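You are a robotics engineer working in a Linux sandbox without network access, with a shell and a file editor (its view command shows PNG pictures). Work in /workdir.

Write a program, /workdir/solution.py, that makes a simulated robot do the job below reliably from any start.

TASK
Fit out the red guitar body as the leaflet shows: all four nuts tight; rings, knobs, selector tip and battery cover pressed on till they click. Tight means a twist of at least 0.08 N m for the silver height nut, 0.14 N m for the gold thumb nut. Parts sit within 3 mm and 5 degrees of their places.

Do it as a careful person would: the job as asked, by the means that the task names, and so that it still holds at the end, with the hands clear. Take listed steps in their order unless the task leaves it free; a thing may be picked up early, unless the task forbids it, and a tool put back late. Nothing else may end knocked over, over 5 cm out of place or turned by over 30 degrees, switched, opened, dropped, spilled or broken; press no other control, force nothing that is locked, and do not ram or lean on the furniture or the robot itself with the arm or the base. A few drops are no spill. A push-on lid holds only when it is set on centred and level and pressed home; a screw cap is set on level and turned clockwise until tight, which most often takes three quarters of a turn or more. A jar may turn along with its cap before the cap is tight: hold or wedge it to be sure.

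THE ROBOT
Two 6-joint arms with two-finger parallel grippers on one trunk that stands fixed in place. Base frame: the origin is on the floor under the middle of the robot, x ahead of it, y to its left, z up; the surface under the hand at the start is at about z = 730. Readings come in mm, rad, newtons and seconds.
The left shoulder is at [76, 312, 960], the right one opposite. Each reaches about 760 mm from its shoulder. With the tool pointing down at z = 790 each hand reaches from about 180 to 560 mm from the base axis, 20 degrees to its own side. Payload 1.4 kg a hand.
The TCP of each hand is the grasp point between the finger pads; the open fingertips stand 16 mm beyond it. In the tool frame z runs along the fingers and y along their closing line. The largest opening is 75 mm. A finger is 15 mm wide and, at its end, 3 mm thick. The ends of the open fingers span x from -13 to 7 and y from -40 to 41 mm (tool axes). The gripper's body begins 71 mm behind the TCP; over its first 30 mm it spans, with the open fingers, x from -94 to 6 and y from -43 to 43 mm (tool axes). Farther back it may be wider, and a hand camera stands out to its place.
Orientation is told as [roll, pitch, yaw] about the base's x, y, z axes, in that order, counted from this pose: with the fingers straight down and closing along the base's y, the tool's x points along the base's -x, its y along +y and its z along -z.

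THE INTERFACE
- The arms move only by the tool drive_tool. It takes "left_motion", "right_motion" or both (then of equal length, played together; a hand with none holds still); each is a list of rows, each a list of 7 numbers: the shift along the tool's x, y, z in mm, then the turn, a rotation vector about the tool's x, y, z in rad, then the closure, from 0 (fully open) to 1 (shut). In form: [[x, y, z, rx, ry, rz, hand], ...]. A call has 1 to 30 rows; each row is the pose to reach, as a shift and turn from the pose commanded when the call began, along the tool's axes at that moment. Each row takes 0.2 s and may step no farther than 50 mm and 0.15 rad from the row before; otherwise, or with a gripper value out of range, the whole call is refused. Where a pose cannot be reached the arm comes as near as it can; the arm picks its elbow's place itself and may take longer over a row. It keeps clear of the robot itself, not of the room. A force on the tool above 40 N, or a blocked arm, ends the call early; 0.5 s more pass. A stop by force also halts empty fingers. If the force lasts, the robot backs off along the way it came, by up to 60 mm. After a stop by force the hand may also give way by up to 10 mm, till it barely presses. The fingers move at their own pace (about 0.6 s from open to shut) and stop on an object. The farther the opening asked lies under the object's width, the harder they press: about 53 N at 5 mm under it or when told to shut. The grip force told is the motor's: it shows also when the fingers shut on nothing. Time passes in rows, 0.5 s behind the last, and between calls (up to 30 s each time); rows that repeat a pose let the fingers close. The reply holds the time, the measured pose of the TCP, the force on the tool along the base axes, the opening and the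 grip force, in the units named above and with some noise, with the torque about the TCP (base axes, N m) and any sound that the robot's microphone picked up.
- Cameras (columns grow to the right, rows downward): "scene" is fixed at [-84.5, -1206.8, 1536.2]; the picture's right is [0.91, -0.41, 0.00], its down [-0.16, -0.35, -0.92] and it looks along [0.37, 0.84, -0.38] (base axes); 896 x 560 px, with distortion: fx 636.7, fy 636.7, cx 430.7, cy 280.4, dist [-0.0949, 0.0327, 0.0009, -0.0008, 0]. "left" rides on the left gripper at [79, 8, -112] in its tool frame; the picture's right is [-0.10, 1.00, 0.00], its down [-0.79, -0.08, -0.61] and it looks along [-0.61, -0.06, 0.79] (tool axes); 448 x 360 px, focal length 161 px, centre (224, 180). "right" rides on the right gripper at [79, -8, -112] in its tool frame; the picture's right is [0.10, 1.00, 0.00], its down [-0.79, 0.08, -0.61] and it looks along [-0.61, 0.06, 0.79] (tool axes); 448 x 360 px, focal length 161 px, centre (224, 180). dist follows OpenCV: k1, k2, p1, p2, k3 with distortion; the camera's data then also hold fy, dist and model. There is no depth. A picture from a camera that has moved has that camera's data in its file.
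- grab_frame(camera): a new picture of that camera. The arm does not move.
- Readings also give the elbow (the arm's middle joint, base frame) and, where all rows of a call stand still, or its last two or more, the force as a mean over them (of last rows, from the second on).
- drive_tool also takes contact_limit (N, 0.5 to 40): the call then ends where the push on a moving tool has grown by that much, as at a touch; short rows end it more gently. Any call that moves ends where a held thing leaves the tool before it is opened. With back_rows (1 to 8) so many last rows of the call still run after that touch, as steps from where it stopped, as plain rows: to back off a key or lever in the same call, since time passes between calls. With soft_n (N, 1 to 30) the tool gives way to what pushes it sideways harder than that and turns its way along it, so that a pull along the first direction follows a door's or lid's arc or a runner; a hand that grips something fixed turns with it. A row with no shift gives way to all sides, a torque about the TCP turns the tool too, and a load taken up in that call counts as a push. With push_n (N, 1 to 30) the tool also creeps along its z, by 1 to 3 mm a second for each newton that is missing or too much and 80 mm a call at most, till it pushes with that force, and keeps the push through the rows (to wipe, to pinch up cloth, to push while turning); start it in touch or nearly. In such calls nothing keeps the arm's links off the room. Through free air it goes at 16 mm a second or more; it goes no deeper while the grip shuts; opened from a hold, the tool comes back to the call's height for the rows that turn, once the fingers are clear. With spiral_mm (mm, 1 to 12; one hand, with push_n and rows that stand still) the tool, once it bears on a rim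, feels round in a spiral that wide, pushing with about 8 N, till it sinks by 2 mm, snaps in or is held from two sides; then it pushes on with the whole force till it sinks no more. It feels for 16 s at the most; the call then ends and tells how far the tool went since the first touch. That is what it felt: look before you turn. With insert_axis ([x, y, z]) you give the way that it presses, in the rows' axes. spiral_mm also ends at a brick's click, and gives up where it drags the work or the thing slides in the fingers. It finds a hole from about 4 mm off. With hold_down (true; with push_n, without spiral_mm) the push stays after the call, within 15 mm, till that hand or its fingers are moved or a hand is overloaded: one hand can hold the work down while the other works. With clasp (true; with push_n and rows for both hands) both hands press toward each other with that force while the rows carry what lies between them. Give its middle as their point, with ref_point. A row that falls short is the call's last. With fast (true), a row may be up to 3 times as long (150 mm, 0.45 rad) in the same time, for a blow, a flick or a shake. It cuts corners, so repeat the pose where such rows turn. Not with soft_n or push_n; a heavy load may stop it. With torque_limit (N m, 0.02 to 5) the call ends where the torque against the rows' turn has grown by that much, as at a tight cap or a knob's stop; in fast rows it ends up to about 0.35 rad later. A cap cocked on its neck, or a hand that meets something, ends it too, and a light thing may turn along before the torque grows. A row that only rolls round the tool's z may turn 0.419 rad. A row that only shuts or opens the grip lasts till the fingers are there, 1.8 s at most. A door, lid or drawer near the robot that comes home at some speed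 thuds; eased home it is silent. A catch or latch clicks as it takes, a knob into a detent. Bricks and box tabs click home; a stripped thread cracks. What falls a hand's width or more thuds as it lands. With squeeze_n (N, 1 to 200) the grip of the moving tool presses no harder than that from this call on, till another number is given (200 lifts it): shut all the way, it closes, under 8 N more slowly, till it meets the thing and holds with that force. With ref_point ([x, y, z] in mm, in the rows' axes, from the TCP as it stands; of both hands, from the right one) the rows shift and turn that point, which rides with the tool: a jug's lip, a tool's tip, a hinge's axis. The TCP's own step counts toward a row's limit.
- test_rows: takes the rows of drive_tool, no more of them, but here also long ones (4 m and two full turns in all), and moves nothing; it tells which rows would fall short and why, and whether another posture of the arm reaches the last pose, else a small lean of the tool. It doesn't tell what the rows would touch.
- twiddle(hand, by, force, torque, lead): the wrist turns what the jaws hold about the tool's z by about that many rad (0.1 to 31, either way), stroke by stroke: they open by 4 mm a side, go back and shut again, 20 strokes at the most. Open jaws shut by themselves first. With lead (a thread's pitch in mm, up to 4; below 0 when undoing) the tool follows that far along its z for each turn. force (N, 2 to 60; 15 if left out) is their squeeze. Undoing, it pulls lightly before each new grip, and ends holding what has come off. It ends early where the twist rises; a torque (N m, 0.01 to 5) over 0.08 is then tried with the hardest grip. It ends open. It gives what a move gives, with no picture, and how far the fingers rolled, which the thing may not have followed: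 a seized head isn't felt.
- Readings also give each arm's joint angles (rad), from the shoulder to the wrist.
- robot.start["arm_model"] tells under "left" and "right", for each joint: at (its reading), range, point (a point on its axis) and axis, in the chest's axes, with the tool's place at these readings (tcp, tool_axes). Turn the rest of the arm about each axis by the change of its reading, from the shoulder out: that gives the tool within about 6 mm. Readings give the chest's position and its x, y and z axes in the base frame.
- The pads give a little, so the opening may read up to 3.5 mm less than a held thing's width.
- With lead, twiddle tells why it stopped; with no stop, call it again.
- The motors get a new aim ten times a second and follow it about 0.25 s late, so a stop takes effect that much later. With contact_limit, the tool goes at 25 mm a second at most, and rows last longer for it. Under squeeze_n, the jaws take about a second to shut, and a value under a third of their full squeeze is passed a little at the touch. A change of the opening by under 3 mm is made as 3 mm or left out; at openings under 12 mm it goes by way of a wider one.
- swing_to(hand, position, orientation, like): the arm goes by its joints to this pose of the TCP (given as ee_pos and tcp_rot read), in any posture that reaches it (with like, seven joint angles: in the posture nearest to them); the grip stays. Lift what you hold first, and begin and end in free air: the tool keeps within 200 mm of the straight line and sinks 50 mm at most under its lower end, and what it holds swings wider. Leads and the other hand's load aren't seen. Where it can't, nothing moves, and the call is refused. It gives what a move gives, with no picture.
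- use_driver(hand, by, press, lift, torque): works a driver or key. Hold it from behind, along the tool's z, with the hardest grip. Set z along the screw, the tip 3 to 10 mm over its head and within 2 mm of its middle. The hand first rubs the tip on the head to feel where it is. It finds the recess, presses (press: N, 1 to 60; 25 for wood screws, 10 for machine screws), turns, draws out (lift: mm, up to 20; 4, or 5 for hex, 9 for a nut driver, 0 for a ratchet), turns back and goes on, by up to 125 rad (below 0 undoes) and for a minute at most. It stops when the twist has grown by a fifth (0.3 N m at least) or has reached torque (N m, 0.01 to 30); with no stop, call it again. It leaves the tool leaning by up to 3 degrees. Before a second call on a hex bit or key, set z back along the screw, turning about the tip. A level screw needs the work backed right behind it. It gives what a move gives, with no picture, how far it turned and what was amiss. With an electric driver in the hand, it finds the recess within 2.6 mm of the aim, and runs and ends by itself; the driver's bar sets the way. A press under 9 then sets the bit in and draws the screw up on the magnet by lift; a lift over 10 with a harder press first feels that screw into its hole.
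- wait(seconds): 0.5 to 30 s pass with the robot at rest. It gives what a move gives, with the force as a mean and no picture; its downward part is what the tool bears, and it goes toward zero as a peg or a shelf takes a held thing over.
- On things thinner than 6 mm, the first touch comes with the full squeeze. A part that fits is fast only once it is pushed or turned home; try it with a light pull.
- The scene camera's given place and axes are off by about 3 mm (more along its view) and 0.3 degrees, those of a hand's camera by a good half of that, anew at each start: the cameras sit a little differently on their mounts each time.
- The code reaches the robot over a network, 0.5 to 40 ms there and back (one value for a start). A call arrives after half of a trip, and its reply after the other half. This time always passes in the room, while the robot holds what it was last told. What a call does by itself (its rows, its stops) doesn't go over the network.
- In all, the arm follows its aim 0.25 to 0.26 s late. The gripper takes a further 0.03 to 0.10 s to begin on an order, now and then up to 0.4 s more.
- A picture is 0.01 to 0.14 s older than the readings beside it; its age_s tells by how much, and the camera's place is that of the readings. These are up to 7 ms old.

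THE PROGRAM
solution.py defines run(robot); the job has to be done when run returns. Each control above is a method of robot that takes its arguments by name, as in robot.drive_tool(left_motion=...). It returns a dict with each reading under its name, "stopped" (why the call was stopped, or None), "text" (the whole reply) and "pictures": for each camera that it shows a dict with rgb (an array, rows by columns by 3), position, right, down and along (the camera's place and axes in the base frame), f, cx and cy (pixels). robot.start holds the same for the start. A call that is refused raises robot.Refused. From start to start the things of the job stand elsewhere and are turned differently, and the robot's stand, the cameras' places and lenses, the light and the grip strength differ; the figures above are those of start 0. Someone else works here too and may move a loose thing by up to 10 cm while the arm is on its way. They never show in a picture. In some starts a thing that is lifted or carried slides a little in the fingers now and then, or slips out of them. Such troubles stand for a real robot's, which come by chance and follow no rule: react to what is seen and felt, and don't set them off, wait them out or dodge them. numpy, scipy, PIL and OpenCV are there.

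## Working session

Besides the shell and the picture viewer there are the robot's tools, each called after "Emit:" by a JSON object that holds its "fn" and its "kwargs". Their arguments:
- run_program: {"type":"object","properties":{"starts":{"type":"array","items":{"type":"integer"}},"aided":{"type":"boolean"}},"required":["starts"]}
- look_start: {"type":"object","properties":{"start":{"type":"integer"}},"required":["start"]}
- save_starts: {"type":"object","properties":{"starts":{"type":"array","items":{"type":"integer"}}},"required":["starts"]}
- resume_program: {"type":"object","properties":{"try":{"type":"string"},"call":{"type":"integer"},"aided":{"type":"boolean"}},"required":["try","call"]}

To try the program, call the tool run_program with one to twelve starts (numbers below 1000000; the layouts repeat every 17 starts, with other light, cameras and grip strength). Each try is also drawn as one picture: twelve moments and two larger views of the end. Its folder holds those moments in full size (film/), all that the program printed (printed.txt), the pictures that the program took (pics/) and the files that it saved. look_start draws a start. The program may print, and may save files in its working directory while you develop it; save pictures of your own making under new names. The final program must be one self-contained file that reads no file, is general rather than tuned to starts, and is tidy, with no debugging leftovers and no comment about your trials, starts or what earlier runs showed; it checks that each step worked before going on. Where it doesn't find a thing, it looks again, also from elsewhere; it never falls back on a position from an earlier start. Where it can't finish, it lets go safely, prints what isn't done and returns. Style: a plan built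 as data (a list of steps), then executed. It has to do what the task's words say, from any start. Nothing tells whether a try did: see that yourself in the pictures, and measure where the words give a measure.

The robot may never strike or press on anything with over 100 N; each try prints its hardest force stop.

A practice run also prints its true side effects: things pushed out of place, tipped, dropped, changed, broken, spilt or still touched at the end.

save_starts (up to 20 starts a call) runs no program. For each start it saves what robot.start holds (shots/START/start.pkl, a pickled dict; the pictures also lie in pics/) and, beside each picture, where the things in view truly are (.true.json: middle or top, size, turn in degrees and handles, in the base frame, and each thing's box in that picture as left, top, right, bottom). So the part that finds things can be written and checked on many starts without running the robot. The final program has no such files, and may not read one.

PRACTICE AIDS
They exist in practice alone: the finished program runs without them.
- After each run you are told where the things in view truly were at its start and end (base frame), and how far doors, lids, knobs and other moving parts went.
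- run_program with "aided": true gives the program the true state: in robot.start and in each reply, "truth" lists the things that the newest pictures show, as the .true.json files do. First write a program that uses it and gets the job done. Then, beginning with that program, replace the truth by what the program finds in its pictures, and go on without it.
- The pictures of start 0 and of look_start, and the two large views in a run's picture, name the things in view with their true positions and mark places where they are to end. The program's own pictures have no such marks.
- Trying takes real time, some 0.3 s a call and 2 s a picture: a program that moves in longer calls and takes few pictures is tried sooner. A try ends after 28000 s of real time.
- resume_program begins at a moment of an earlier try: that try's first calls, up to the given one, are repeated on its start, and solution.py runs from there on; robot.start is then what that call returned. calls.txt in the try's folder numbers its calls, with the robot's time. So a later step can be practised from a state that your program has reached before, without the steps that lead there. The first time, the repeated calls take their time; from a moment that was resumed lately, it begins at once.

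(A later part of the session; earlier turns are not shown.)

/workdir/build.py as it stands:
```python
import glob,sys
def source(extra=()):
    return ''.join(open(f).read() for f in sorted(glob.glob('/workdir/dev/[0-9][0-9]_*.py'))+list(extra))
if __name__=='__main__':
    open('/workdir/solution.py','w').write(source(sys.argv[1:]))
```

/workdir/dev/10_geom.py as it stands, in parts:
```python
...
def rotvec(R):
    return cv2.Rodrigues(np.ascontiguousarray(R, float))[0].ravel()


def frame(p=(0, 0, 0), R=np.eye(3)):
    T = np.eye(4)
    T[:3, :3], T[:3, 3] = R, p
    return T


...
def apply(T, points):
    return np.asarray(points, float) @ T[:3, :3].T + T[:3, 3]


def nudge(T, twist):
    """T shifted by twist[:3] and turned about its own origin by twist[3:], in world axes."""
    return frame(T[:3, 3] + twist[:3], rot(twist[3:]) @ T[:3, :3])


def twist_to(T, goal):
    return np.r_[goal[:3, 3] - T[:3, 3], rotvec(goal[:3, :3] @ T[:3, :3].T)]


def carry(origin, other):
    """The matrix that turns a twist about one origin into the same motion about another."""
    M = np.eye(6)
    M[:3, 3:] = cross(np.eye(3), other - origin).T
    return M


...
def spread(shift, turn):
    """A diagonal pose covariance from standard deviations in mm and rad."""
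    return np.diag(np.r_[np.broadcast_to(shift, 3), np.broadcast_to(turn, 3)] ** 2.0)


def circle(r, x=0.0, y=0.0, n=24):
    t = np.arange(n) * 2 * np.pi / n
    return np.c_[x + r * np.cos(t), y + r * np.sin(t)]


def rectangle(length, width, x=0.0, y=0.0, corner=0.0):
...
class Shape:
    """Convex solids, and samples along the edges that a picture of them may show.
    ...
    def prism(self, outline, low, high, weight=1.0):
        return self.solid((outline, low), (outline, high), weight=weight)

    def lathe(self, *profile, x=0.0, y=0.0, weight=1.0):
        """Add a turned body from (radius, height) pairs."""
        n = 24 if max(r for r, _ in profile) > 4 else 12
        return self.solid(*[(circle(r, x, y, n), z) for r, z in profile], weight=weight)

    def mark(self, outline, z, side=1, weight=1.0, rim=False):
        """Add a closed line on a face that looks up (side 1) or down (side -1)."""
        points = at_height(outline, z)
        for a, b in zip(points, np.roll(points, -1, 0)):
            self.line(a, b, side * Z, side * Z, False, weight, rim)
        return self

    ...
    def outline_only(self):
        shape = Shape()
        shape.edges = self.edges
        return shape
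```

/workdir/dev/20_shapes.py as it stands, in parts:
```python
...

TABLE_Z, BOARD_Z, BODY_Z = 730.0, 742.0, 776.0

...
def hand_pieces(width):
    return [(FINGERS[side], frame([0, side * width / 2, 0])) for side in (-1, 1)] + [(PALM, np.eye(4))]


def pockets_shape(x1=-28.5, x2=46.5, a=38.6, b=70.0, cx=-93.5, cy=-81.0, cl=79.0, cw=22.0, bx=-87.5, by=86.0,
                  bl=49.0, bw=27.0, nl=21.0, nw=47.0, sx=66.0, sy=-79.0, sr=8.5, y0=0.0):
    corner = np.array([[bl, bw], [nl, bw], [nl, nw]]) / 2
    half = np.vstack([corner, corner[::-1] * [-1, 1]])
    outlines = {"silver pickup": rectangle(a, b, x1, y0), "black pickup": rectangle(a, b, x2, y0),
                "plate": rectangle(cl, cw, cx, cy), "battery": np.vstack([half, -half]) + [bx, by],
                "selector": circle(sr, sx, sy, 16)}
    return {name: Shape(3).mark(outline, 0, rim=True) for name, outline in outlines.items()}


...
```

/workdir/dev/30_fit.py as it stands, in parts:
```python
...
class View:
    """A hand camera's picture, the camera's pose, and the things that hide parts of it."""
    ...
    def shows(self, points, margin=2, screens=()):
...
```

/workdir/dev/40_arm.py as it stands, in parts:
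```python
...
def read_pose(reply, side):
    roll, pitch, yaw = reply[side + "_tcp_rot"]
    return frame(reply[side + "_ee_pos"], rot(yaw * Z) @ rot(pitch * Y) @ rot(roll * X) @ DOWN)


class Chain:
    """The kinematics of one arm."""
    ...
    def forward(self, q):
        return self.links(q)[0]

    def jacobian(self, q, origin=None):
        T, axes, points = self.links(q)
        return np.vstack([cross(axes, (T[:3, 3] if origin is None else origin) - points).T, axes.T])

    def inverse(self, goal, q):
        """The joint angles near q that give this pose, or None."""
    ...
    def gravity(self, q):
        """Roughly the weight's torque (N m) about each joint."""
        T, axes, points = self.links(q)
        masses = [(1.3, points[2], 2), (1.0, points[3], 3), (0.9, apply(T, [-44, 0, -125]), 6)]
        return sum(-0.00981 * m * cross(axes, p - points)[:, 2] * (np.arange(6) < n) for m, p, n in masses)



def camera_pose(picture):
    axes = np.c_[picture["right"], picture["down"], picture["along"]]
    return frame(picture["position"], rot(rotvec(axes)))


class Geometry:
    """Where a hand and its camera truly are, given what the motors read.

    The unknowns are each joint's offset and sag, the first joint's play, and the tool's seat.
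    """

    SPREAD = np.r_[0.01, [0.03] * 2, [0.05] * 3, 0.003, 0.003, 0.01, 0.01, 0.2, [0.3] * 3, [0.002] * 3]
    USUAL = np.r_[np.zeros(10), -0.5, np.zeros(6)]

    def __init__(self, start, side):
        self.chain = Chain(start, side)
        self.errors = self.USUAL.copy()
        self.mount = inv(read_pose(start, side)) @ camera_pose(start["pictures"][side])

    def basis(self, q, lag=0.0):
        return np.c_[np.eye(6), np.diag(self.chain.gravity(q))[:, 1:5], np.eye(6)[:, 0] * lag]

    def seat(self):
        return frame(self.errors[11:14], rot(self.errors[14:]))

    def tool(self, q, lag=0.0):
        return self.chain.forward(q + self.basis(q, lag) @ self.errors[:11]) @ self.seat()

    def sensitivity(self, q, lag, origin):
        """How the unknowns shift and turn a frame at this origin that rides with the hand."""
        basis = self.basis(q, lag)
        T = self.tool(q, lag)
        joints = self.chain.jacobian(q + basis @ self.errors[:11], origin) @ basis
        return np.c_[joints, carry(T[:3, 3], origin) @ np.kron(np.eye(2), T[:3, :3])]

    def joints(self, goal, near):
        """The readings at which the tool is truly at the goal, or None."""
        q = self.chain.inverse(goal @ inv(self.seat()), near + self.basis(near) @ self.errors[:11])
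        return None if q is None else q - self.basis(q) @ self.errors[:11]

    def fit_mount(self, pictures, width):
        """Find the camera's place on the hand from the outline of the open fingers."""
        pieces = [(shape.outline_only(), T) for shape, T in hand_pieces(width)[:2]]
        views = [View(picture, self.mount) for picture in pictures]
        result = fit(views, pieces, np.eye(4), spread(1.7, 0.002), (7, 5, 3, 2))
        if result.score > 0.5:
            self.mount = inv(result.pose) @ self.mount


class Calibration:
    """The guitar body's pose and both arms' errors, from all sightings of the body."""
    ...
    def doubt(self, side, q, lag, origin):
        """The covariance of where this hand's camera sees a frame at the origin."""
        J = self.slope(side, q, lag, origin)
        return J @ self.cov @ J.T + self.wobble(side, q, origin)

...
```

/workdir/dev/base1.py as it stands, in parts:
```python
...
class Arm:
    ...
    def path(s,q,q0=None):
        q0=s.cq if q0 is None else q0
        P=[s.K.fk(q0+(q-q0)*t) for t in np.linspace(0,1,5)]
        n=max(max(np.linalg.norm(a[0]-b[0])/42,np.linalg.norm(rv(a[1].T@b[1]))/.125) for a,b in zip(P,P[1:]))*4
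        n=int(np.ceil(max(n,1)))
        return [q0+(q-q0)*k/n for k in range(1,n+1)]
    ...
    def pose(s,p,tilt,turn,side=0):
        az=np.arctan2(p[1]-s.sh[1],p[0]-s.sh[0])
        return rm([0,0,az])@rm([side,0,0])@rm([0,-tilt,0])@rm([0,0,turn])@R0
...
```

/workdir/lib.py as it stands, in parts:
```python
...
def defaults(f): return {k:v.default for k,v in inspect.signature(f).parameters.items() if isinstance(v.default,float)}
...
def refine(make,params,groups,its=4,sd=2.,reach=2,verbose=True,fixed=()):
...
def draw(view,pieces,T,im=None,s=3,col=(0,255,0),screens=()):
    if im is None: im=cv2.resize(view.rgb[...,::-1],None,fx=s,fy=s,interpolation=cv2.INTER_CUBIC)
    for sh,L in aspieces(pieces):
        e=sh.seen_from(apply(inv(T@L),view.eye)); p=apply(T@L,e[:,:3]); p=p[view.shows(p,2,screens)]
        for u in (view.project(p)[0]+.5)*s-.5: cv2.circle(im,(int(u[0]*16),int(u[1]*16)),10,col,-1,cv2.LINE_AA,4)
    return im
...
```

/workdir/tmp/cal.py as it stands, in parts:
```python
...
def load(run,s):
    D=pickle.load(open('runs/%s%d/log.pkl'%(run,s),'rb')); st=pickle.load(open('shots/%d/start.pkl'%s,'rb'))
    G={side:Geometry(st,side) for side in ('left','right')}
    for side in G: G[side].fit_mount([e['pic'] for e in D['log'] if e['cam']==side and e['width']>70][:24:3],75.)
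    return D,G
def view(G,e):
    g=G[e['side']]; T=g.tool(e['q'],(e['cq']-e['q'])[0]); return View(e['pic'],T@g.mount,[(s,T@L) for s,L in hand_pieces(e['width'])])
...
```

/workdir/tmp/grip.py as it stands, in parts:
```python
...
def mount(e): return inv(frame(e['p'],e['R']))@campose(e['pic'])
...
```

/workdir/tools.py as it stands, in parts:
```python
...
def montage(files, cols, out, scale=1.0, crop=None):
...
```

View /workdir/tmp/a.png

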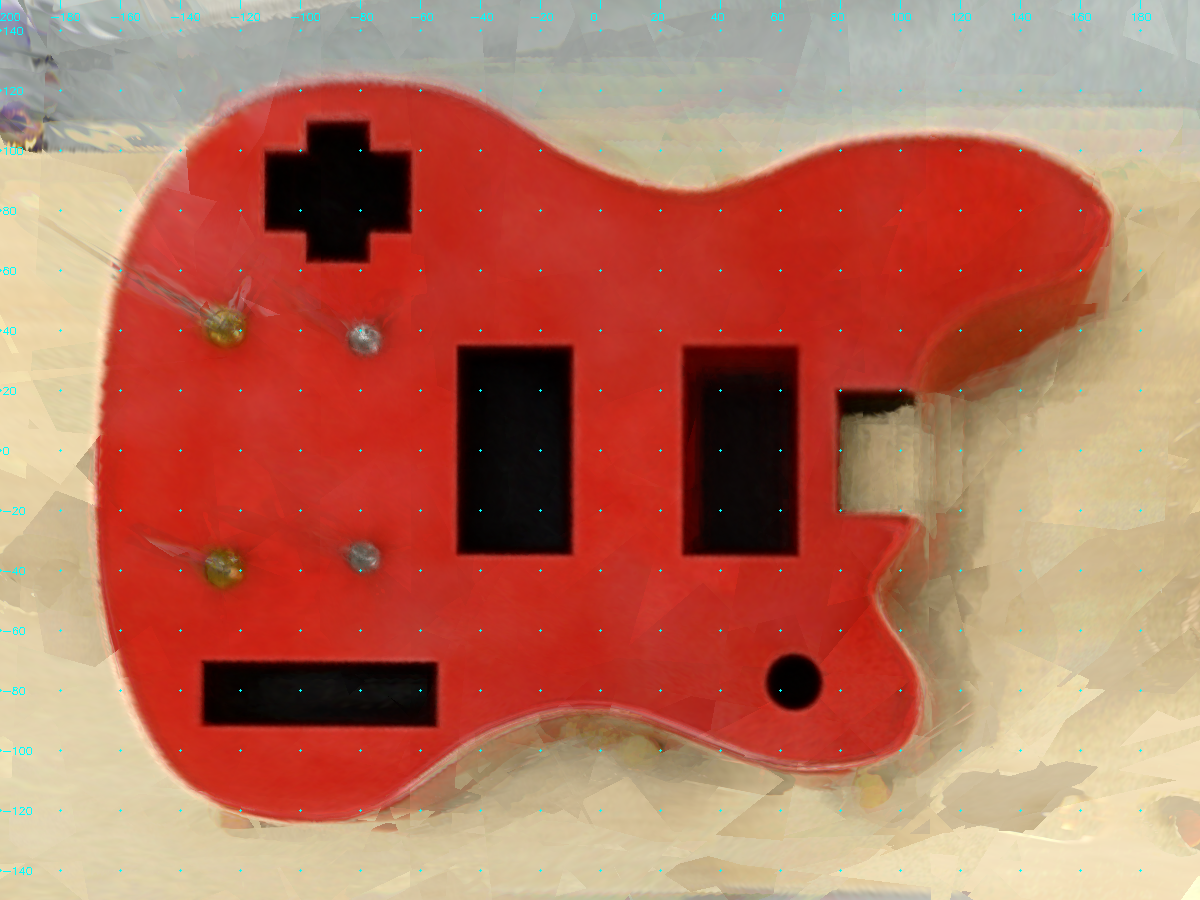

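View /workdir/tmp/b.png

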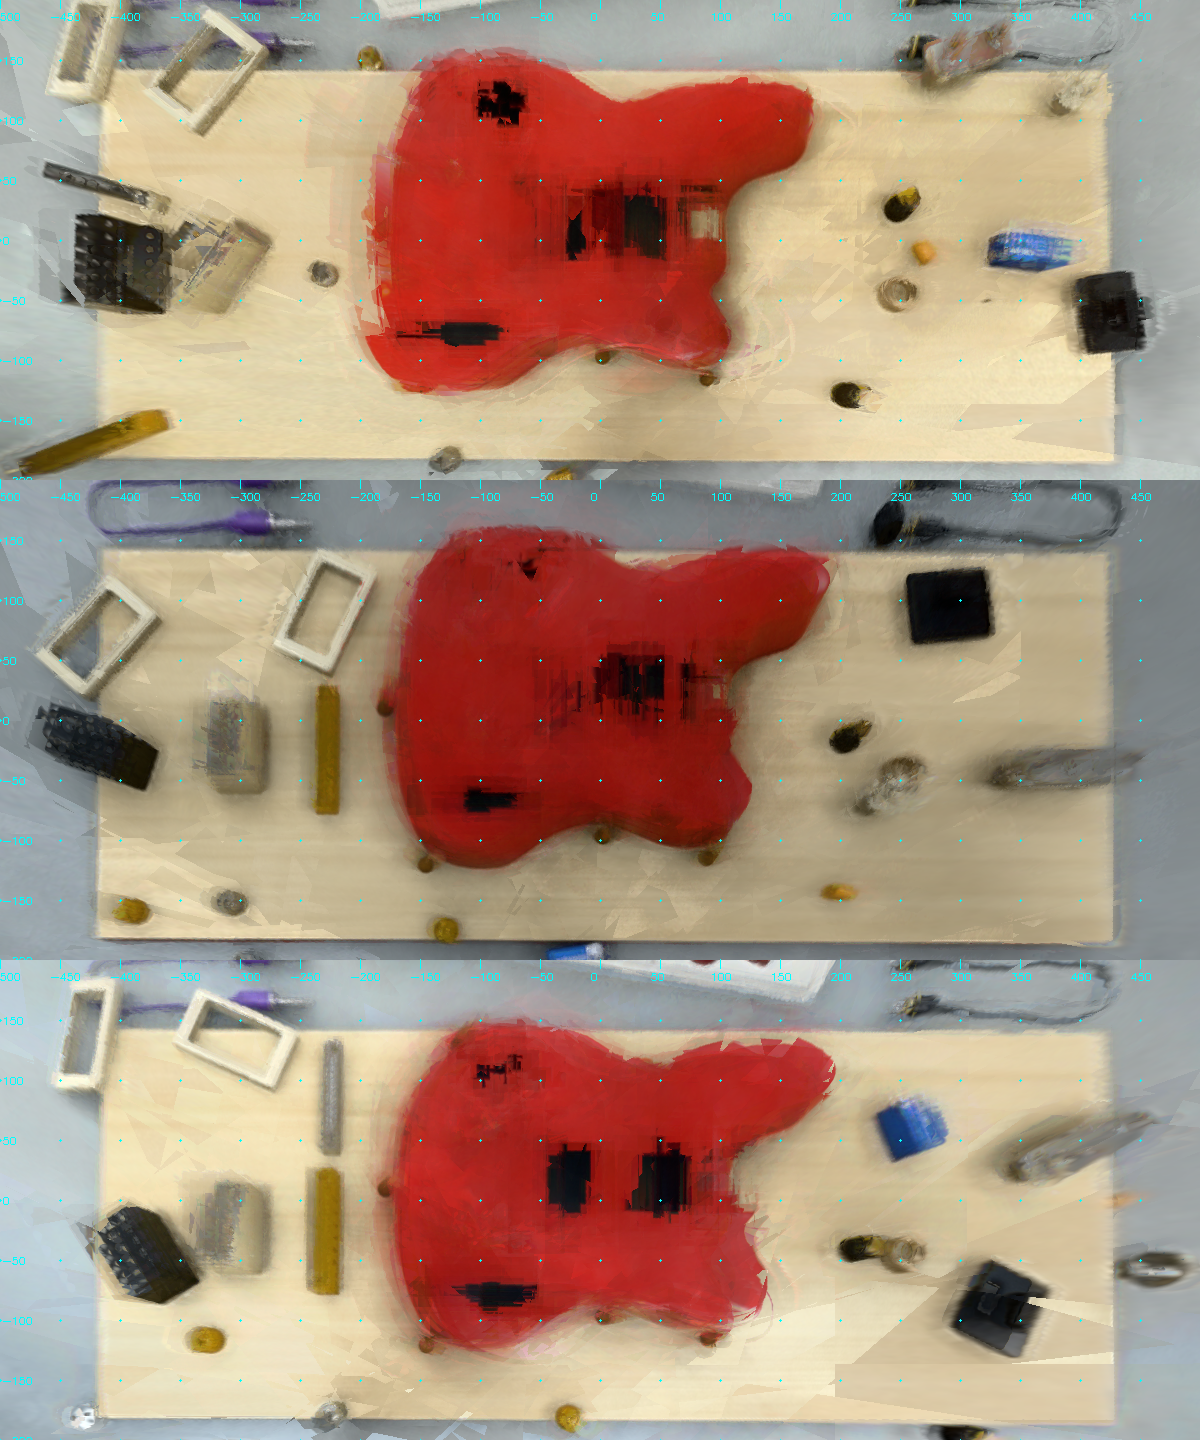

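```bash
cd /workdir && cat > tmp/dims.py <<'E'
from lib import *
sys.path.insert(0,'tmp'); from cal import *
K=pickle.load(open('tmp/cal.pkl','rb'))
OUT=np.array([(-168,0),(-165,35),(-158,65),(-142,95),(-118,116),(-90,123),(-55,121),(-35,112),(-10,95),(10,88),(30,86),(50,91),(80,102),(115,106),(145,100),(165,88),(170,76),(160,60),(130,50),(110,35),(104,19),(79,19),(79,-21),(105,-22),(92,-48),(105,-72),(105,-92),(92,-104),(70,-107),(40,-98),(15,-88),(-5,-85),(-30,-90),(-55,-104),(-80,-121),(-110,-123),(-135,-115),(-152,-95),(-163,-62),(-167,-30)],float)
screen=Shape().prism(OUT*1.03,-35,-1,weight=0)
def make(ox=4.5,oy=-20.,top=-35.,tx=-125.,ty=40.5,px=-78.5,py=36.5,ph=30.,th=30.,pr=2.5,**P):
    b=Shape(8).mark(rectangle(850,330,ox,oy),top); b.solids=screen.solids
    posts=Shape(2)
    for s in (-1,1):
        posts.lathe((pr,3),(pr,th-3),(.5,th),x=tx,y=s*ty+P.get('y0',0)); posts.lathe((pr,3),(pr,ph-3),(.5,ph),x=px,y=s*py+P.get('y0',0))
    return pk(**P)+[(b,np.eye(4)),(posts,np.eye(4))]
if __name__=='__main__':
  groups=[]
  for s in (9,4,16):
    D,G=load('007_start',s)
    for k in G: G[k].errors=K[s]['errors'][k]
    for e in D['log']:
        if e['name'] in('guitar','survey'):
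            v=view(G,e); r=fit([v],pk(),K[s]['body'],spread(2.,.005),(4,3,2))
            if r.score>.6 and r.amount>100: groups.append(dict(views=[v],pose=r.pose,prior=r.pose,cov=spread(6.,.02)))
  groups=groups[::2]; print(len(groups))
  P={**defaults(make),**defaults(pockets_shape)}
  for it in range(3): P=refine(make,P,groups,3,sd=4.,reach=3 if it==0 else 2,fixed=['y0','x1'])
  pickle.dump((P,),open('tmp/dims.pkl','wb'))
  montage([draw(g['views'][0],make(**P),g['pose'],s=3)[::-1,::-1][400:] for g in groups[3:50:15]],1,'tmp/a.png')
E
time python3 tmp/dims.py
```

```text
95
score 0.870 ox=2.6, oy=-20.1, top=-36.1, tx=-126.3, ty=41.0, px=-79.3, py=37.0, ph=24.2, th=27.8, pr=1.7, x2=47.5, a=38.9, b=70.8, cx=-94.0, cy=-83.0, cl=79.2, cw=21.7, bx=-88.4, by=88.0, bl=49.5, bw=27.4, nl=21.2, nw=48.0, sx=65.6, sy=-78.1, sr=9.5 | last step 1.65
score 0.876 ox=3.2, oy=-20.2, top=-36.1, tx=-126.4, ty=41.0, px=-79.2, py=36.9, ph=23.7, th=28.4, pr=1.8, x2=47.6, a=38.9, b=70.9, cx=-94.0, cy=-83.2, cl=79.2, cw=21.7, bx=-88.4, by=88.1, bl=49.5, bw=27.4, nl=21.2, nw=48.0, sx=65.7, sy=-78.2, sr=9.5 | last step 0.24
score 0.877 ox=3.2, oy=-20.1, top=-36.1, tx=-126.5, ty=41.0, px=-79.3, py=36.9, ph=23.6, th=28.4, pr=1.9, x2=47.6, a=38.9, b=70.9, cx=-94.0, cy=-83.2, cl=79.2, cw=21.7, bx=-88.5, by=88.0, bl=49.5, bw=27.4, nl=21.2, nw=48.0, sx=65.7, sy=-78.2, sr=9.5 | last step 0.03
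real	0m15.901s
user	0m15.450s
sys	0m0.552s
```

View /workdir/tmp/a.png

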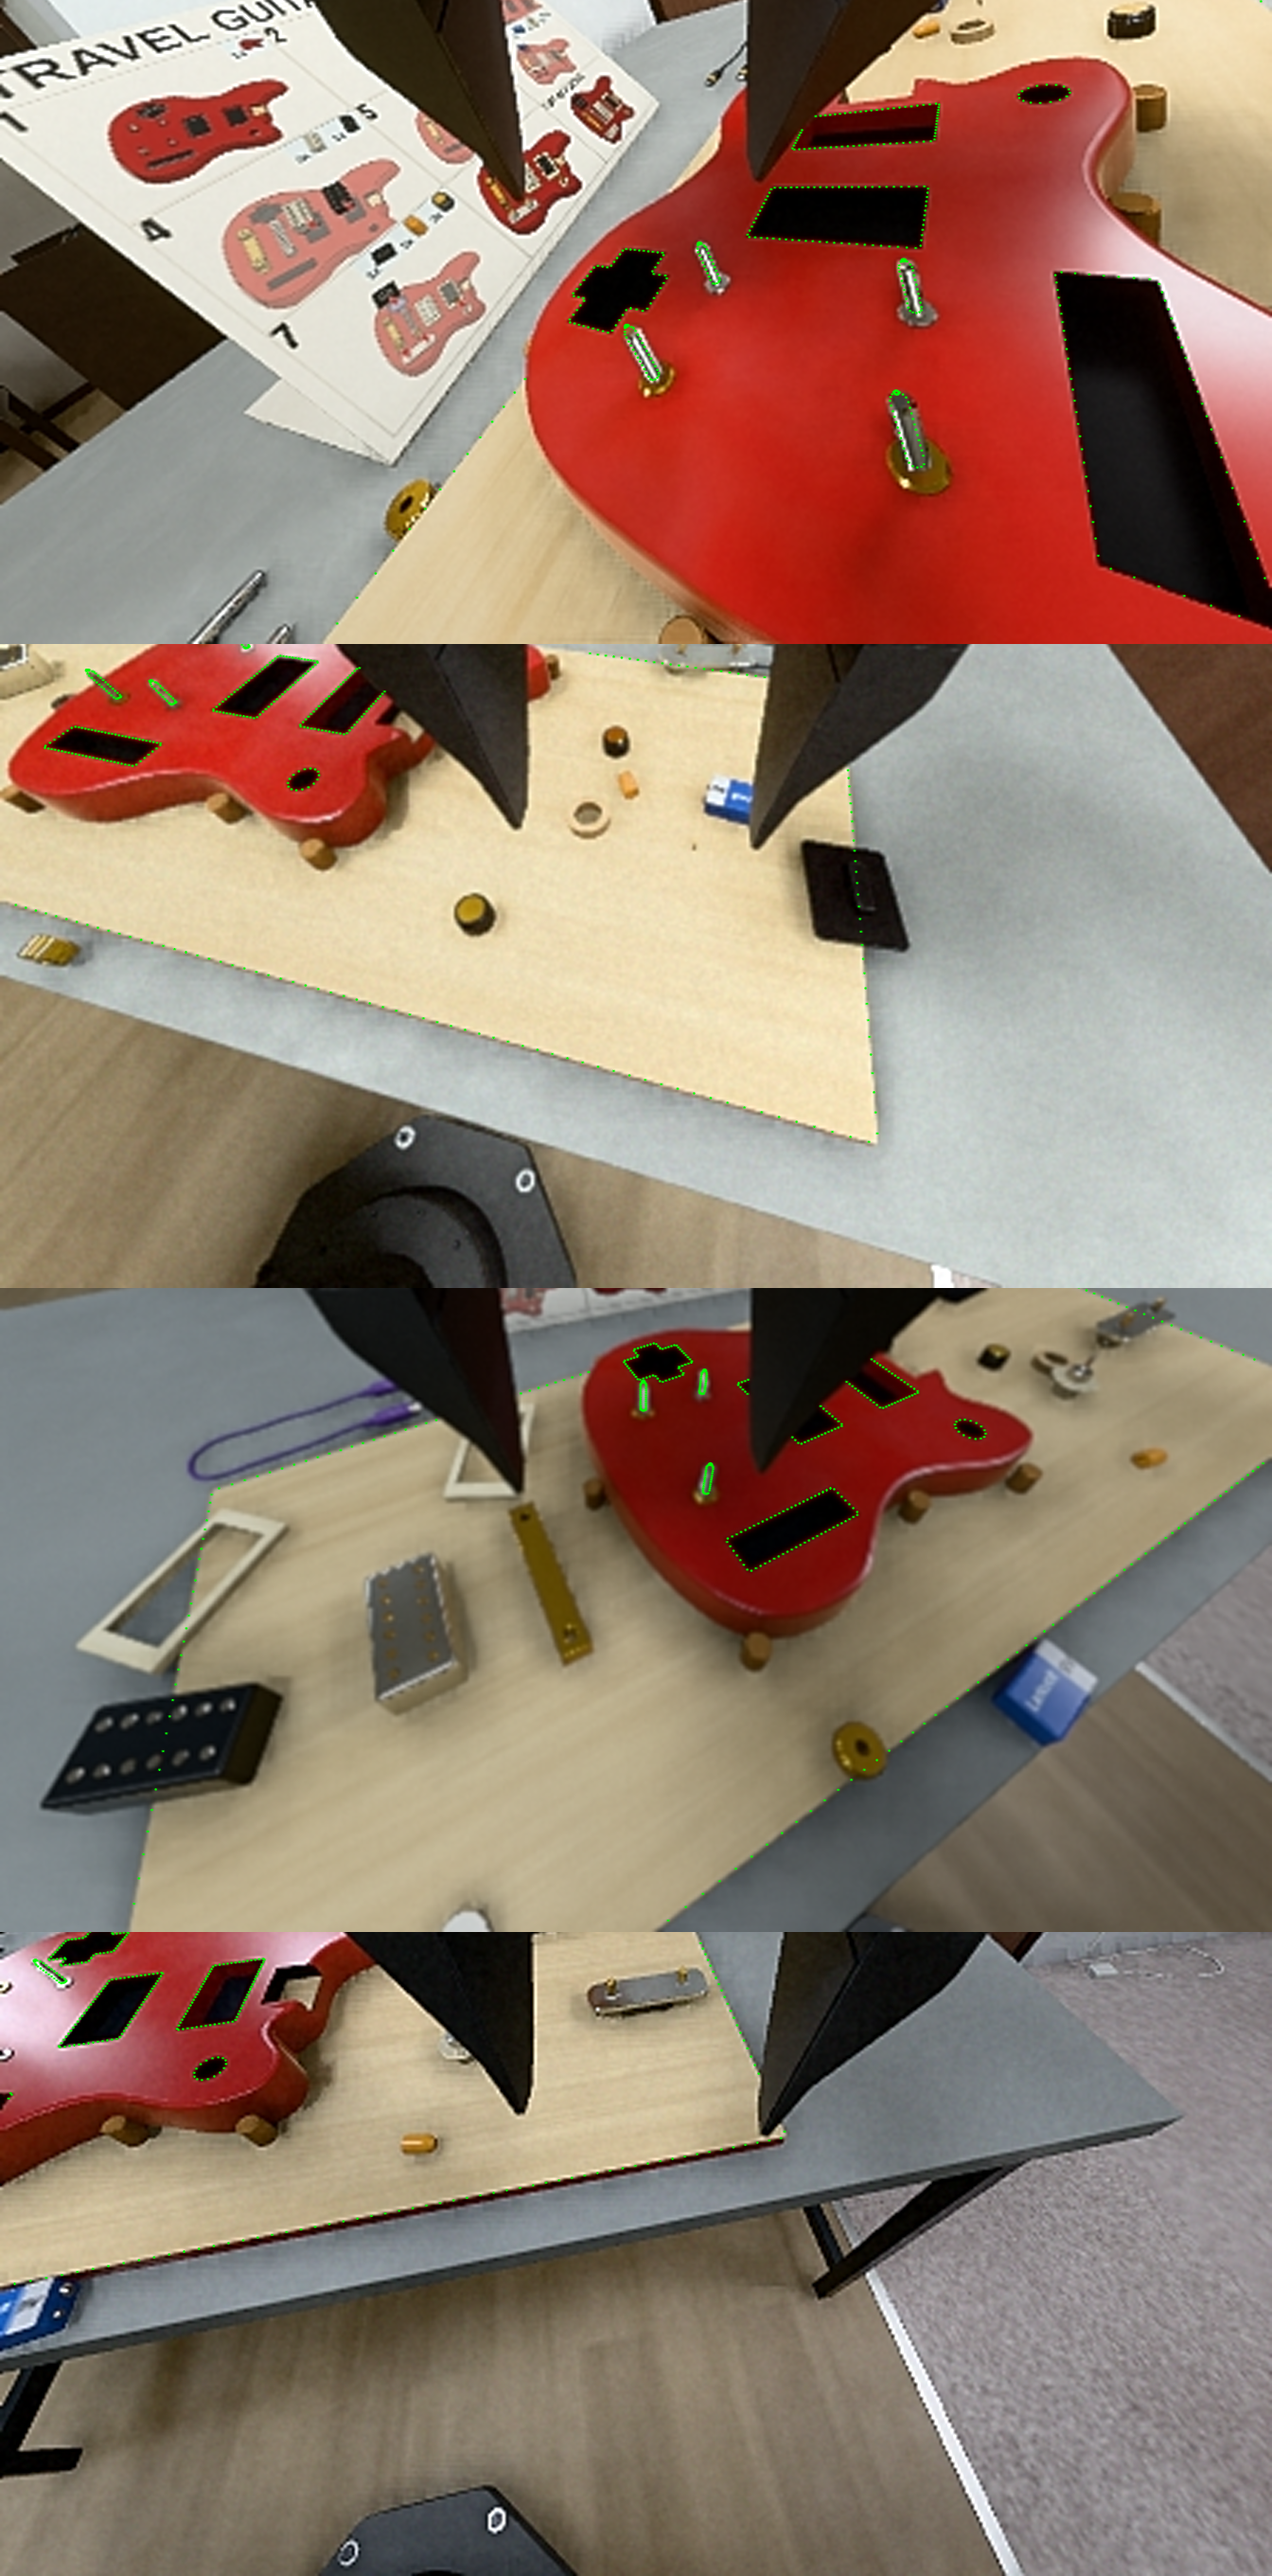

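```bash
cd /workdir && python3 - <<'E'
s=open('/workdir/dev/20_shapes.py').read()
a=s.index('def pockets_shape')
s=s[:a]+'''# The guitar body's frame lies in its top face, with x toward the neck.
OUTLINE = np.array([
    (-170, 0), (-167, 35), (-160, 66), (-144, 97), (-119, 118), (-91, 126), (-56, 124), (-35, 114), (-10, 97),
    (10, 90), (30, 88), (50, 93), (81, 104), (116, 108), (147, 102), (167, 90), (172, 77), (162, 60), (131, 50),
    (111, 35), (106, 19), (106, -22), (94, -48), (107, -73), (107, -94), (93, -106), (71, -109), (40, -100),
    (15, -90), (-5, -87), (-30, -92), (-56, -106), (-81, -123), (-111, -126), (-137, -117), (-154, -97),
    (-165, -63), (-169, -30)], float)
BOARD = rectangle(850, 330, 3.2, -20.1)
TAIL_X, TAIL_Y, TAIL_TOP = -126.5, 41.0, 28.0
BRIDGE_X, BRIDGE_Y, BRIDGE_TOP = -79.3, 37.0, 24.0
PICKUP_X = (-28.5, 47.6)
PLATE_AT, BATTERY_AT, SELECTOR_AT = (-94.0, -83.1), (-88.5, 88.0), (65.7, -78.2)


def pocket_shapes():
    corner = np.array([[49.5, 27.4], [21.2, 27.4], [21.2, 48]]) / 2
    half = np.vstack([corner, corner[::-1] * [-1, 1]])
    outlines = {"silver pickup": rectangle(38.9, 70.9, PICKUP_X[0]), "black pickup": rectangle(38.9, 70.9, PICKUP_X[1]),
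                "plate": rectangle(79.2, 21.7, *PLATE_AT), "battery": np.vstack([half, -half]) + BATTERY_AT,
                "selector": circle(9.5, *SELECTOR_AT, 16)}
    return {name: Shape(3).mark(outline, 0, rim=True) for name, outline in outlines.items()}


def body_shape():
    shape, depth = Shape(), BOARD_Z - BODY_Z
    x, y = OUTLINE.T
    for part in (x <= -30, (x >= -35) & (x <= 50), (x >= 30) & (y > 0), (x >= 40) & (x <= 107) & (y < 95)):
        shape.prism(OUTLINE[part], depth, -0.5, weight=0)
    return shape


def posts_shape():
    shape = Shape(2)
    for x, y, top in ((TAIL_X, TAIL_Y, TAIL_TOP), (BRIDGE_X, BRIDGE_Y, BRIDGE_TOP)):
        for side in (-1, 1):
            shape.lathe((2.1, 0), (2.1, top - 3), (0.5, top), x=x, y=side * y)
    return shape


POCKETS, BODY, POSTS = pocket_shapes(), body_shape(), posts_shape()
BOARD_EDGE = Shape(10).mark(BOARD, BOARD_Z - BODY_Z, weight=0.7)
BOARD_EDGE.solids = BODY.solids
'''
s=s.replace("742.0, 776.0","742.0, 778.0")
open('/workdir/dev/20_shapes.py','w').write(s)
E
cat > off.py <<'E'
"offline helpers on logged pictures"
from lib import *
I4=np.eye(4)
MARKS=[(s,I4) for s in POCKETS.values()]+[(BOARD_EDGE,I4)]
def view(G,e):
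    g=G[e['side']]; T=g.tool(e['q'],(e['cq']-e['q'])[0]); return View(e['pic'],T@g.mount,[(s,T@L) for s,L in hand_pieces(e['width'])])
def load(path,s,c=None,pin=True):
    D=pickle.load(open(path+'/log.pkl','rb')); st=pickle.load(open('shots/%d/start.pkl'%(s%17),'rb'))
    G={side:Geometry(st,side) for side in ('left','right')}
    log=[e for e in D['log'] if e['cam']==e['side']]
    for side in G: G[side].fit_mount([e['pic'] for e in log if e['cam']==side and e['width']>70][:24:3],75.)
    C=Calibration(G,frame([*c,BODY_Z],rot(-np.pi/2*Z)))
    for side in G:
      n=0
      E=[e for e in log if e['side']==side]
      def seen(e): return view(G,e).shows(apply(C.body,np.vstack([s.edges[:,:3] for s in POCKETS.values()]))).mean()
      for e in sorted(E,key=lambda e:-seen(e))[:45]:
        v=view(G,e); lag=(e['cq']-e['q'])[0]; cov=C.doubt(side,e['q'],lag,C.body[:3,3])
        if n<1:
            r=max((fit([v],MARKS[:-1],nudge(C.body,np.array([dx,dy,0,0,0,0.])),cov,(8,6,4,3,2)) for dx in (-28,-14,0,14,28) for dy in (-28,-14,0,14,28)),key=lambda r:r.score*r.amount)
            r=fit([v],MARKS,r.pose,cov,(6,4,3,2),C.body)
        else: r=fit([v],MARKS,C.body,cov,(8,6,4,3,2))
        if r.score>.5 and r.amount>40: C.add(side,e['q'],lag,v.pose,r); n+=1
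    return D,log,G,C
CEN={9:(467,42),4:(564,-56),16:(464,-106)}
if __name__=='__main__':
  out={}
  for s in (9,4,16):
    D,log,G,C=load('runs/007_start%d'%s,s,CEN[s]); print(s,len(C.sightings),C.body[:3,3],np.degrees(rotvec(C.body[:3,:3])))
    for g in G.values(): print(g.errors*np.r_[[1e3]*10,1,1,1,1,1e3,1e3,1e3])
    out[s]=(G,C.body)
    print([t for t in D['truth'] if 'body' in t['name'] or 'board' in t['name']])
E
python3 off.py; python3 -c "
import pickle
for r in ('007_start9','008_start7','008_start8'):
    D=pickle.load(open('runs/%s/log.pkl'%r,'rb')); from collections import Counter; print(Counter(e['name'] for e in D['log'])); print(D['log'][-1].keys())
print(D['truth'])"
```

```text
9 89 [468.83  47.79 774.65] [ -0.64   0.42 -89.41]
[-11.3   -3.07   4.7  -12.53   2.01   9.28   0.83   0.17  10.54  22.7   -0.54  -0.12  -0.09  -0.26   0.96   0.39   0.16]
[  9.77  -9.03   2.46 -31.06  -0.4   12.75   1.2   -0.26  10.1   19.97  -0.46  -0.13   0.1   -0.33   0.26  -0.84  -0.17]
[]
4 90 [563.98 -61.07 775.2 ] [ -0.5    0.44 -90.6 ]
[  9.03 -12.35   5.2  -14.44   0.88  -8.07   1.02   0.31  13.45  25.4   -0.47  -0.09   0.05  -0.42   0.08  -0.78  -0.08]
[-17.14   2.38  -3.37  12.13 -22.29 -18.84   0.48   0.76   9.17  16.2   -0.52  -0.17   0.1   -0.09  -0.23  -1.67  -0.23]
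[]
16 90 [ 465.81 -101.7   774.75] [ -0.53   0.42 -88.89]
[-16.21   3.33   3.88  22.75   4.28  16.34   0.39  -0.3   13.21  19.25  -0.46   0.07  -0.11  -0.11   1.76  -0.09   0.18]
[ 32.73  -1.15   0.85 -18.86  32.09 -67.65   0.92  -1.33   7.85  16.46  -0.4   -0.28   0.09  -0.32  -0.79  -0.63  -0.28]
[]
Counter({'guitar': 60, 'survey': 30, 'part silver height nut': 8, 'part gold thumb nut': 8, 'part black control knob': 8, 'part cream pickup ring': 7, 'part black guitar pickup': 4, 'part silver guitar pickup': 4, 'part silver guitar bridge': 4, 'part gold tailpiece': 4, 'part silver control plate': 4, 'part pickup selector': 4, 'part blue preamp battery': 4, 'part orange selector tip': 4, 'part black battery cover': 4, 'scene': 1})
dict_keys(['name', 'side', 'cam', 'pic', 'p', 'R', 'q', 'cq', 'truth', 'width', 'F', 't', 'c'])
Counter({'part cream pickup ring': 7, 'part black control knob': 7, 'leaf': 6, 'survey': 4, 'part black guitar pickup': 4, 'part silver height nut': 4, 'part gold thumb nut': 4, 'part silver control plate': 4, 'part pickup selector': 4, 'finger': 4, 'own': 4, 'scene': 1})
dict_keys(['name', 'side', 'cam', 'pic', 'p', 'R', 'q', 'cq', 'truth', 'width', 'F', 't'])
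Counter({'leaf': 6, 'survey': 4, 'part black guitar pickup': 4, 'part silver guitar pickup': 4, 'part silver guitar bridge': 4, 'part silver control plate': 4, 'part orange selector tip': 4, 'part black battery cover': 4, 'finger': 4, 'own': 4, 'part cream pickup ring': 3, 'part purple jack plug': 3, 'part black control knob': 3, 'scene': 1})
dict_keys(['name', 'side', 'cam', 'pic', 'p', 'R', 'q', 'cq', 'truth', 'width', 'F', 't'])
[{'name': 'black guitar pickup', 'centre': [520.0, 480.0, 751.0], 'size': [38.0, 70.0, 26.0], 'yaw': 122.0, 'tilt': 16, 'foot_top_z': [729.0, 773.0]}, {'name': 'silver guitar pickup', 'centre': [536.0, 345.0, 755.0], 'size': [38.0, 70.0, 26.0], 'yaw': -90.0, 'tilt': 0, 'foot_top_z': [742.0, 768.0]}, {'name': 'silver guitar bridge', 'centre': [649.0, 270.0, 747.0], 'size': [14.0, 92.0, 10.0], 'yaw': -90.0, 'tilt': 0, 'foot_top_z': [742.0, 752.0]}, {'name': 'gold tailpiece', 'centre': [441.0, 244.0, 748.0], 'size': [18.0, 102.0, 13.0], 'yaw': -86.0, 'tilt': 0, 'foot_top_z': [742.0, 755.0]}, {'name': 'silver control plate', 'centre': [687.0, -295.0, 758.0], 'size': [92.0, 30.0, 33.0], 'yaw': -122.0, 'tilt': 0, 'foot_top_z': [742.0, 775.0]}, {'name': 'pickup selector', 'centre': [399.0, -171.0, 763.0], 'size': [32.0, 32.0, 42.0], 'yaw': -154.0, 'tilt': 0, 'foot_top_z': [742.0, 784.0]}, {'name': 'blue preamp battery', 'centre': [394.0, -302.0, 750.0], 'size': [48.0, 26.0, 17.0], 'yaw': -24.0, 'tilt': 0, 'foot_top_z': [742.0, 759.0]}, {'name': 'cream pickup ring', 'centre': [682.0, 462.0, 746.0], 'size': [52.0, 92.0, 8.0], 'yaw': -57.0, 'tilt': 14, 'foot_top_z': [730.0, 761.0]}, {'name': 'cream pickup ring', 'centre': [436.0, 399.0, 746.0], 'size': [52.0, 92.0, 8.0], 'yaw': -8.0, 'tilt': 0, 'foot_top_z': [742.0, 750.0]}, {'name': 'silver height nut',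 'centre': [441.0, 285.0, 746.0], 'size': [20.0, 20.0, 8.0], 'yaw': -158.0, 'tilt': 0, 'foot_top_z': [742.0, 750.0]}, {'name': 'gold thumb nut', 'centre': [369.0, 331.0, 736.0], 'size': [21.0, 21.0, 12.0], 'yaw': 30.0, 'tilt': 0, 'foot_top_z': [730.0, 742.0]}, {'name': 'silver height nut', 'centre': [374.0, 443.0, 740.0], 'size': [20.0, 20.0, 8.0], 'yaw': 30.0, 'tilt': 51, 'foot_top_z': [727.0, 752.0]}, {'name': 'gold thumb nut', 'centre': [362.0, 214.0, 736.0], 'size': [21.0, 21.0, 12.0], 'yaw': 178.0, 'tilt': 0, 'foot_top_z': [730.0, 742.0]}, {'name': 'black control knob', 'centre': [469.0, -355.0, 750.0], 'size': [21.0, 21.0, 17.0], 'yaw': 3.0, 'tilt': 0, 'foot_top_z': [742.0, 759.0]}, {'name': 'orange selector tip', 'centre': [568.0, -284.0, 748.0], 'size': [12.0, 12.0, 19.0], 'yaw': 152.0, 'tilt': 90, 'foot_top_z': [742.0, 754.0]}, {'name': 'black battery cover', 'centre': [608.0, -194.0, 751.0], 'size': [66.0, 58.0, 18.0], 'yaw': -159.0, 'tilt': 0, 'foot_top_z': [742.0, 760.0]}]
```

```bash
cd /workdir && python3 - <<'E'
s=open('/workdir/dev/40_arm.py').read()
a=s.index('class Geometry')
s=s[:a]+'''class Geometry:
    """Where a hand and its camera truly are over the guitar body, given what the motors read.

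    The unknowns are the pose of the robot's base, each joint's offset and sag, the first
    joint's play and the tool's seat. They are learnt from sightings of the body and the board.
    """

    SPREAD = np.r_[0.01, [0.03] * 2, [0.05] * 3, 0.002, 0.002, 0.008, 0.01, 0.1, [0.3] * 3, [0.002] * 3]
    USUAL = np.r_[np.zeros(6), 0.001, 0, 0.01, 0.02, -0.5, np.zeros(6)]
    BASE_SPREAD = np.array([30, 30, 3, 0.01, 0.01, 0.1])

    def __init__(self, start, side):
        self.chain = Chain(start, side)
        self.mount = inv(read_pose(start, side)) @ camera_pose(start["pictures"][side])
        self.reset(np.eye(4))

    def reset(self, body):
        """Start anew from a rough pose of the body in the base frame."""
        self.body, self.rough, self.errors, self.sightings = body, body, self.USUAL.copy(), []
        self.cov = np.diag(np.r_[self.BASE_SPREAD, self.SPREAD] ** 2)

    def basis(self, q, lag=0.0):
        return np.c_[np.eye(6), np.diag(self.chain.gravity(q))[:, 1:5], np.eye(6)[:, 0] * lag]

    def seat(self):
        return frame(self.errors[11:14], rot(self.errors[14:]))

    def tool(self, q, lag=0.0):
        return inv(self.body) @ self.chain.forward(q + self.basis(q, lag) @ self.errors[:11]) @ self.seat()

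    def joints(self, goal, near):
        """The readings at which the tool is truly at the goal, or None."""
        q = self.chain.inverse(self.body @ goal @ inv(self.seat()), near + self.basis(near) @ self.errors[:11])
        return None if q is None else q - self.basis(q) @ self.errors[:11]

    def slope(self, q, lag, origin):
        """How the unknowns shift and turn a frame at this origin that rides with the hand."""
        basis, T = self.basis(q, lag), self.tool(q, lag)
        back = np.kron(np.eye(2), self.body[:3, :3].T)
        joints = back @ self.chain.jacobian(q + basis @ self.errors[:11], apply(self.body, origin))
        seat = carry(T[:3, 3], origin) @ np.kron(np.eye(2), T[:3, :3])
        wobble = joints * [8e-4, 8e-4, 8e-4, 2e-3, 2e-3, 2e-3]
        return np.c_[-carry(np.zeros(3), origin) @ back, joints @ basis, seat], wobble @ wobble.T + spread(0.2, 5e-4)

    def doubt(self, q, lag, origin=np.zeros(3)):
        """The covariance of where the hand's camera sees a frame at the origin."""
        J, noise = self.slope(q, lag, origin)
        return J @ self.cov @ J.T + noise

    def learn(self, q, lag, camera, result):
        """Take in a fit of the body to a picture that was taken to be from this camera pose."""
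        noise = self.slope(q, lag, np.zeros(3))[1]
        weight = result.information @ np.linalg.inv(np.eye(6) + noise @ result.information)
        self.sightings.append((q, lag, inv(camera) @ result.pose, weight))
        stiffness = np.r_[self.BASE_SPREAD, self.SPREAD] ** -2
        for _ in range(2):
            A = np.diag(stiffness)
            b = stiffness * np.r_[twist_to(self.body, self.rough), self.USUAL - self.errors]
            for q, lag, seen, weight in self.sightings:
                miss = twist_to(np.eye(4), self.tool(q, lag) @ self.mount @ seen)
                J = self.slope(q, lag, np.zeros(3))[0]
                weight = weight / max(1, miss @ weight @ miss / 12) ** 0.5
                A, b = A + J.T @ weight @ J, b - J.T @ weight @ miss
            self.cov = np.linalg.inv(A)
            step = self.cov @ b
            self.body, self.errors = nudge(self.body, step[:6]), self.errors + step[6:]

    def fit_mount(self, pictures, width):
        """Find the camera's place on the hand from the outline of the open fingers."""
        pieces = [(shape.outline_only(), T) for shape, T in hand_pieces(width)[:2]]
        views = [View(picture, self.mount) for picture in pictures]
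        result = fit(views, pieces, np.eye(4), spread(1.7, 0.002), (7, 5, 3, 2))
        if result.score > 0.5:
            self.mount = inv(result.pose) @ self.mount
'''
open('/workdir/dev/40_arm.py','w').write(s)
E
cat > off.py <<'E'
"offline helpers on logged pictures"
from lib import *
I4=np.eye(4)
MARKS=[(s,I4) for s in POCKETS.values()]+[(BOARD_EDGE,I4)]
def view(G,e):
    g=G[e['side']]; T=g.tool(e['q'],(e['cq']-e['q'])[0]); return View(e['pic'],T@g.mount,[(s,T@L) for s,L in hand_pieces(e['width'])])
def load(path,s,c=None,most=45):
    D=pickle.load(open(path+'/log.pkl','rb')); st=pickle.load(open('shots/%d/start.pkl'%(s%17),'rb'))
    G={side:Geometry(st,side) for side in ('left','right')}
    log=[e for e in D['log'] if e['cam']==e['side']]
    for side,g in G.items():
      g.fit_mount([e['pic'] for e in log if e['cam']==side and e['width']>70][:24:3],75.)
      g.reset(frame([*c,BODY_Z],rot(-np.pi/2*Z)))
      E=[e for e in log if e['side']==side]
      def seen(e): return view(G,e).shows(np.vstack([s.edges[:,:3] for s in POCKETS.values()])).mean()
      for e in sorted(E,key=lambda e:-seen(e))[:most]:
        v=view(G,e); lag=(e['cq']-e['q'])[0]; cov=g.doubt(e['q'],lag)
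        if not g.sightings:
            r=max((fit([v],MARKS[:-1],frame([dx,dy,0]),cov,(8,6,4,3,2)) for dx in (-28,-14,0,14,28) for dy in (-28,-14,0,14,28)),key=lambda r:r.score*r.amount)
            r=fit([v],MARKS,r.pose,cov,(6,4,3,2),I4)
        else: r=fit([v],MARKS,I4,cov,(8,6,4,3,2))
        if r.score>.5 and r.amount>40: g.learn(e['q'],lag,v.pose,r)
    return D,log,G
def misses(g): return np.array([(lambda m:m@w@m)(twist_to(I4,g.tool(q,lag)@g.mount@seen)) for q,lag,seen,w in g.sightings])
CEN={9:(467,42),4:(564,-56),16:(464,-106)}
if __name__=='__main__':
  out={}
  for s in (9,4,16):
    D,log,G=load('runs/007_start%d'%s,s,CEN[s])
    for g in G.values(): print(s,len(g.sightings),g.body[:3,3],np.degrees(rotvec(g.body[:3,:3]@rot(np.pi/2*Z))),'chi',misses(g).mean().round(1),g.errors*np.r_[[1e3]*10,1,1,1,1,1e3,1e3,1e3])
    out[s]=G
  pickle.dump({s:{k:g.__dict__|{'chain':None} for k,g in G.items()} for s,G in out.items()},open('tmp/cal.pkl','wb'))
E
python3 off.py
```

```text
9 44 [465.25  42.86 772.99] [-0.18  0.97 -0.08] chi 1.6 [ -0.02   2.01   3.49 -12.27  -0.43   9.67   0.77   0.15  11.35  31.58  -0.54  -0.17  -0.    -0.19   0.99   0.44  -0.01]
9 45 [472.48  44.52 773.74] [0.02 0.68 0.09] chi 1.1 [  0.08  -6.19   4.42 -36.28  -1.93  12.61   1.04  -0.27  11.01  27.81  -0.48  -0.03   0.04  -0.08  -0.18  -0.51  -0.05]
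4 45 [567.53 -57.31 775.53] [-0.22  0.57 -0.1 ] chi 1.5 [  0.05 -10.8    5.72 -16.82  -1.1   -7.32   0.86   0.23  14.09  31.23  -0.49  -0.01   0.09  -0.18   0.02  -0.81  -0.17]
4 45 [558.95 -52.37 775.59] [0.1  0.78 0.42] chi 2.0 [ -0.41  -4.38   5.9   13.98 -24.78 -18.71   0.96  -1.09  12.26  27.68  -0.51  -0.24  -0.    -0.04  -0.46  -0.77  -0.02]
16 45 [ 457.81 -107.72  775.26] [-0.08  0.72  0.  ] chi 1.4 [-0.36 -1.97  6.56 24.81  2.74 13.58  0.66 -0.43 14.5  29.51 -0.48 -0.02 -0.03 -0.12  1.72 -0.48  0.03]
16 45 [ 471.58 -115.    772.55] [-0.08  0.81 -0.51] chi 1.4 [  0.66   3.83  -1.69 -21.86  30.78 -70.75   0.78  -0.46   9.62  29.3   -0.42  -0.25  -0.05  -0.1   -1.    -0.52  -0.01]
```

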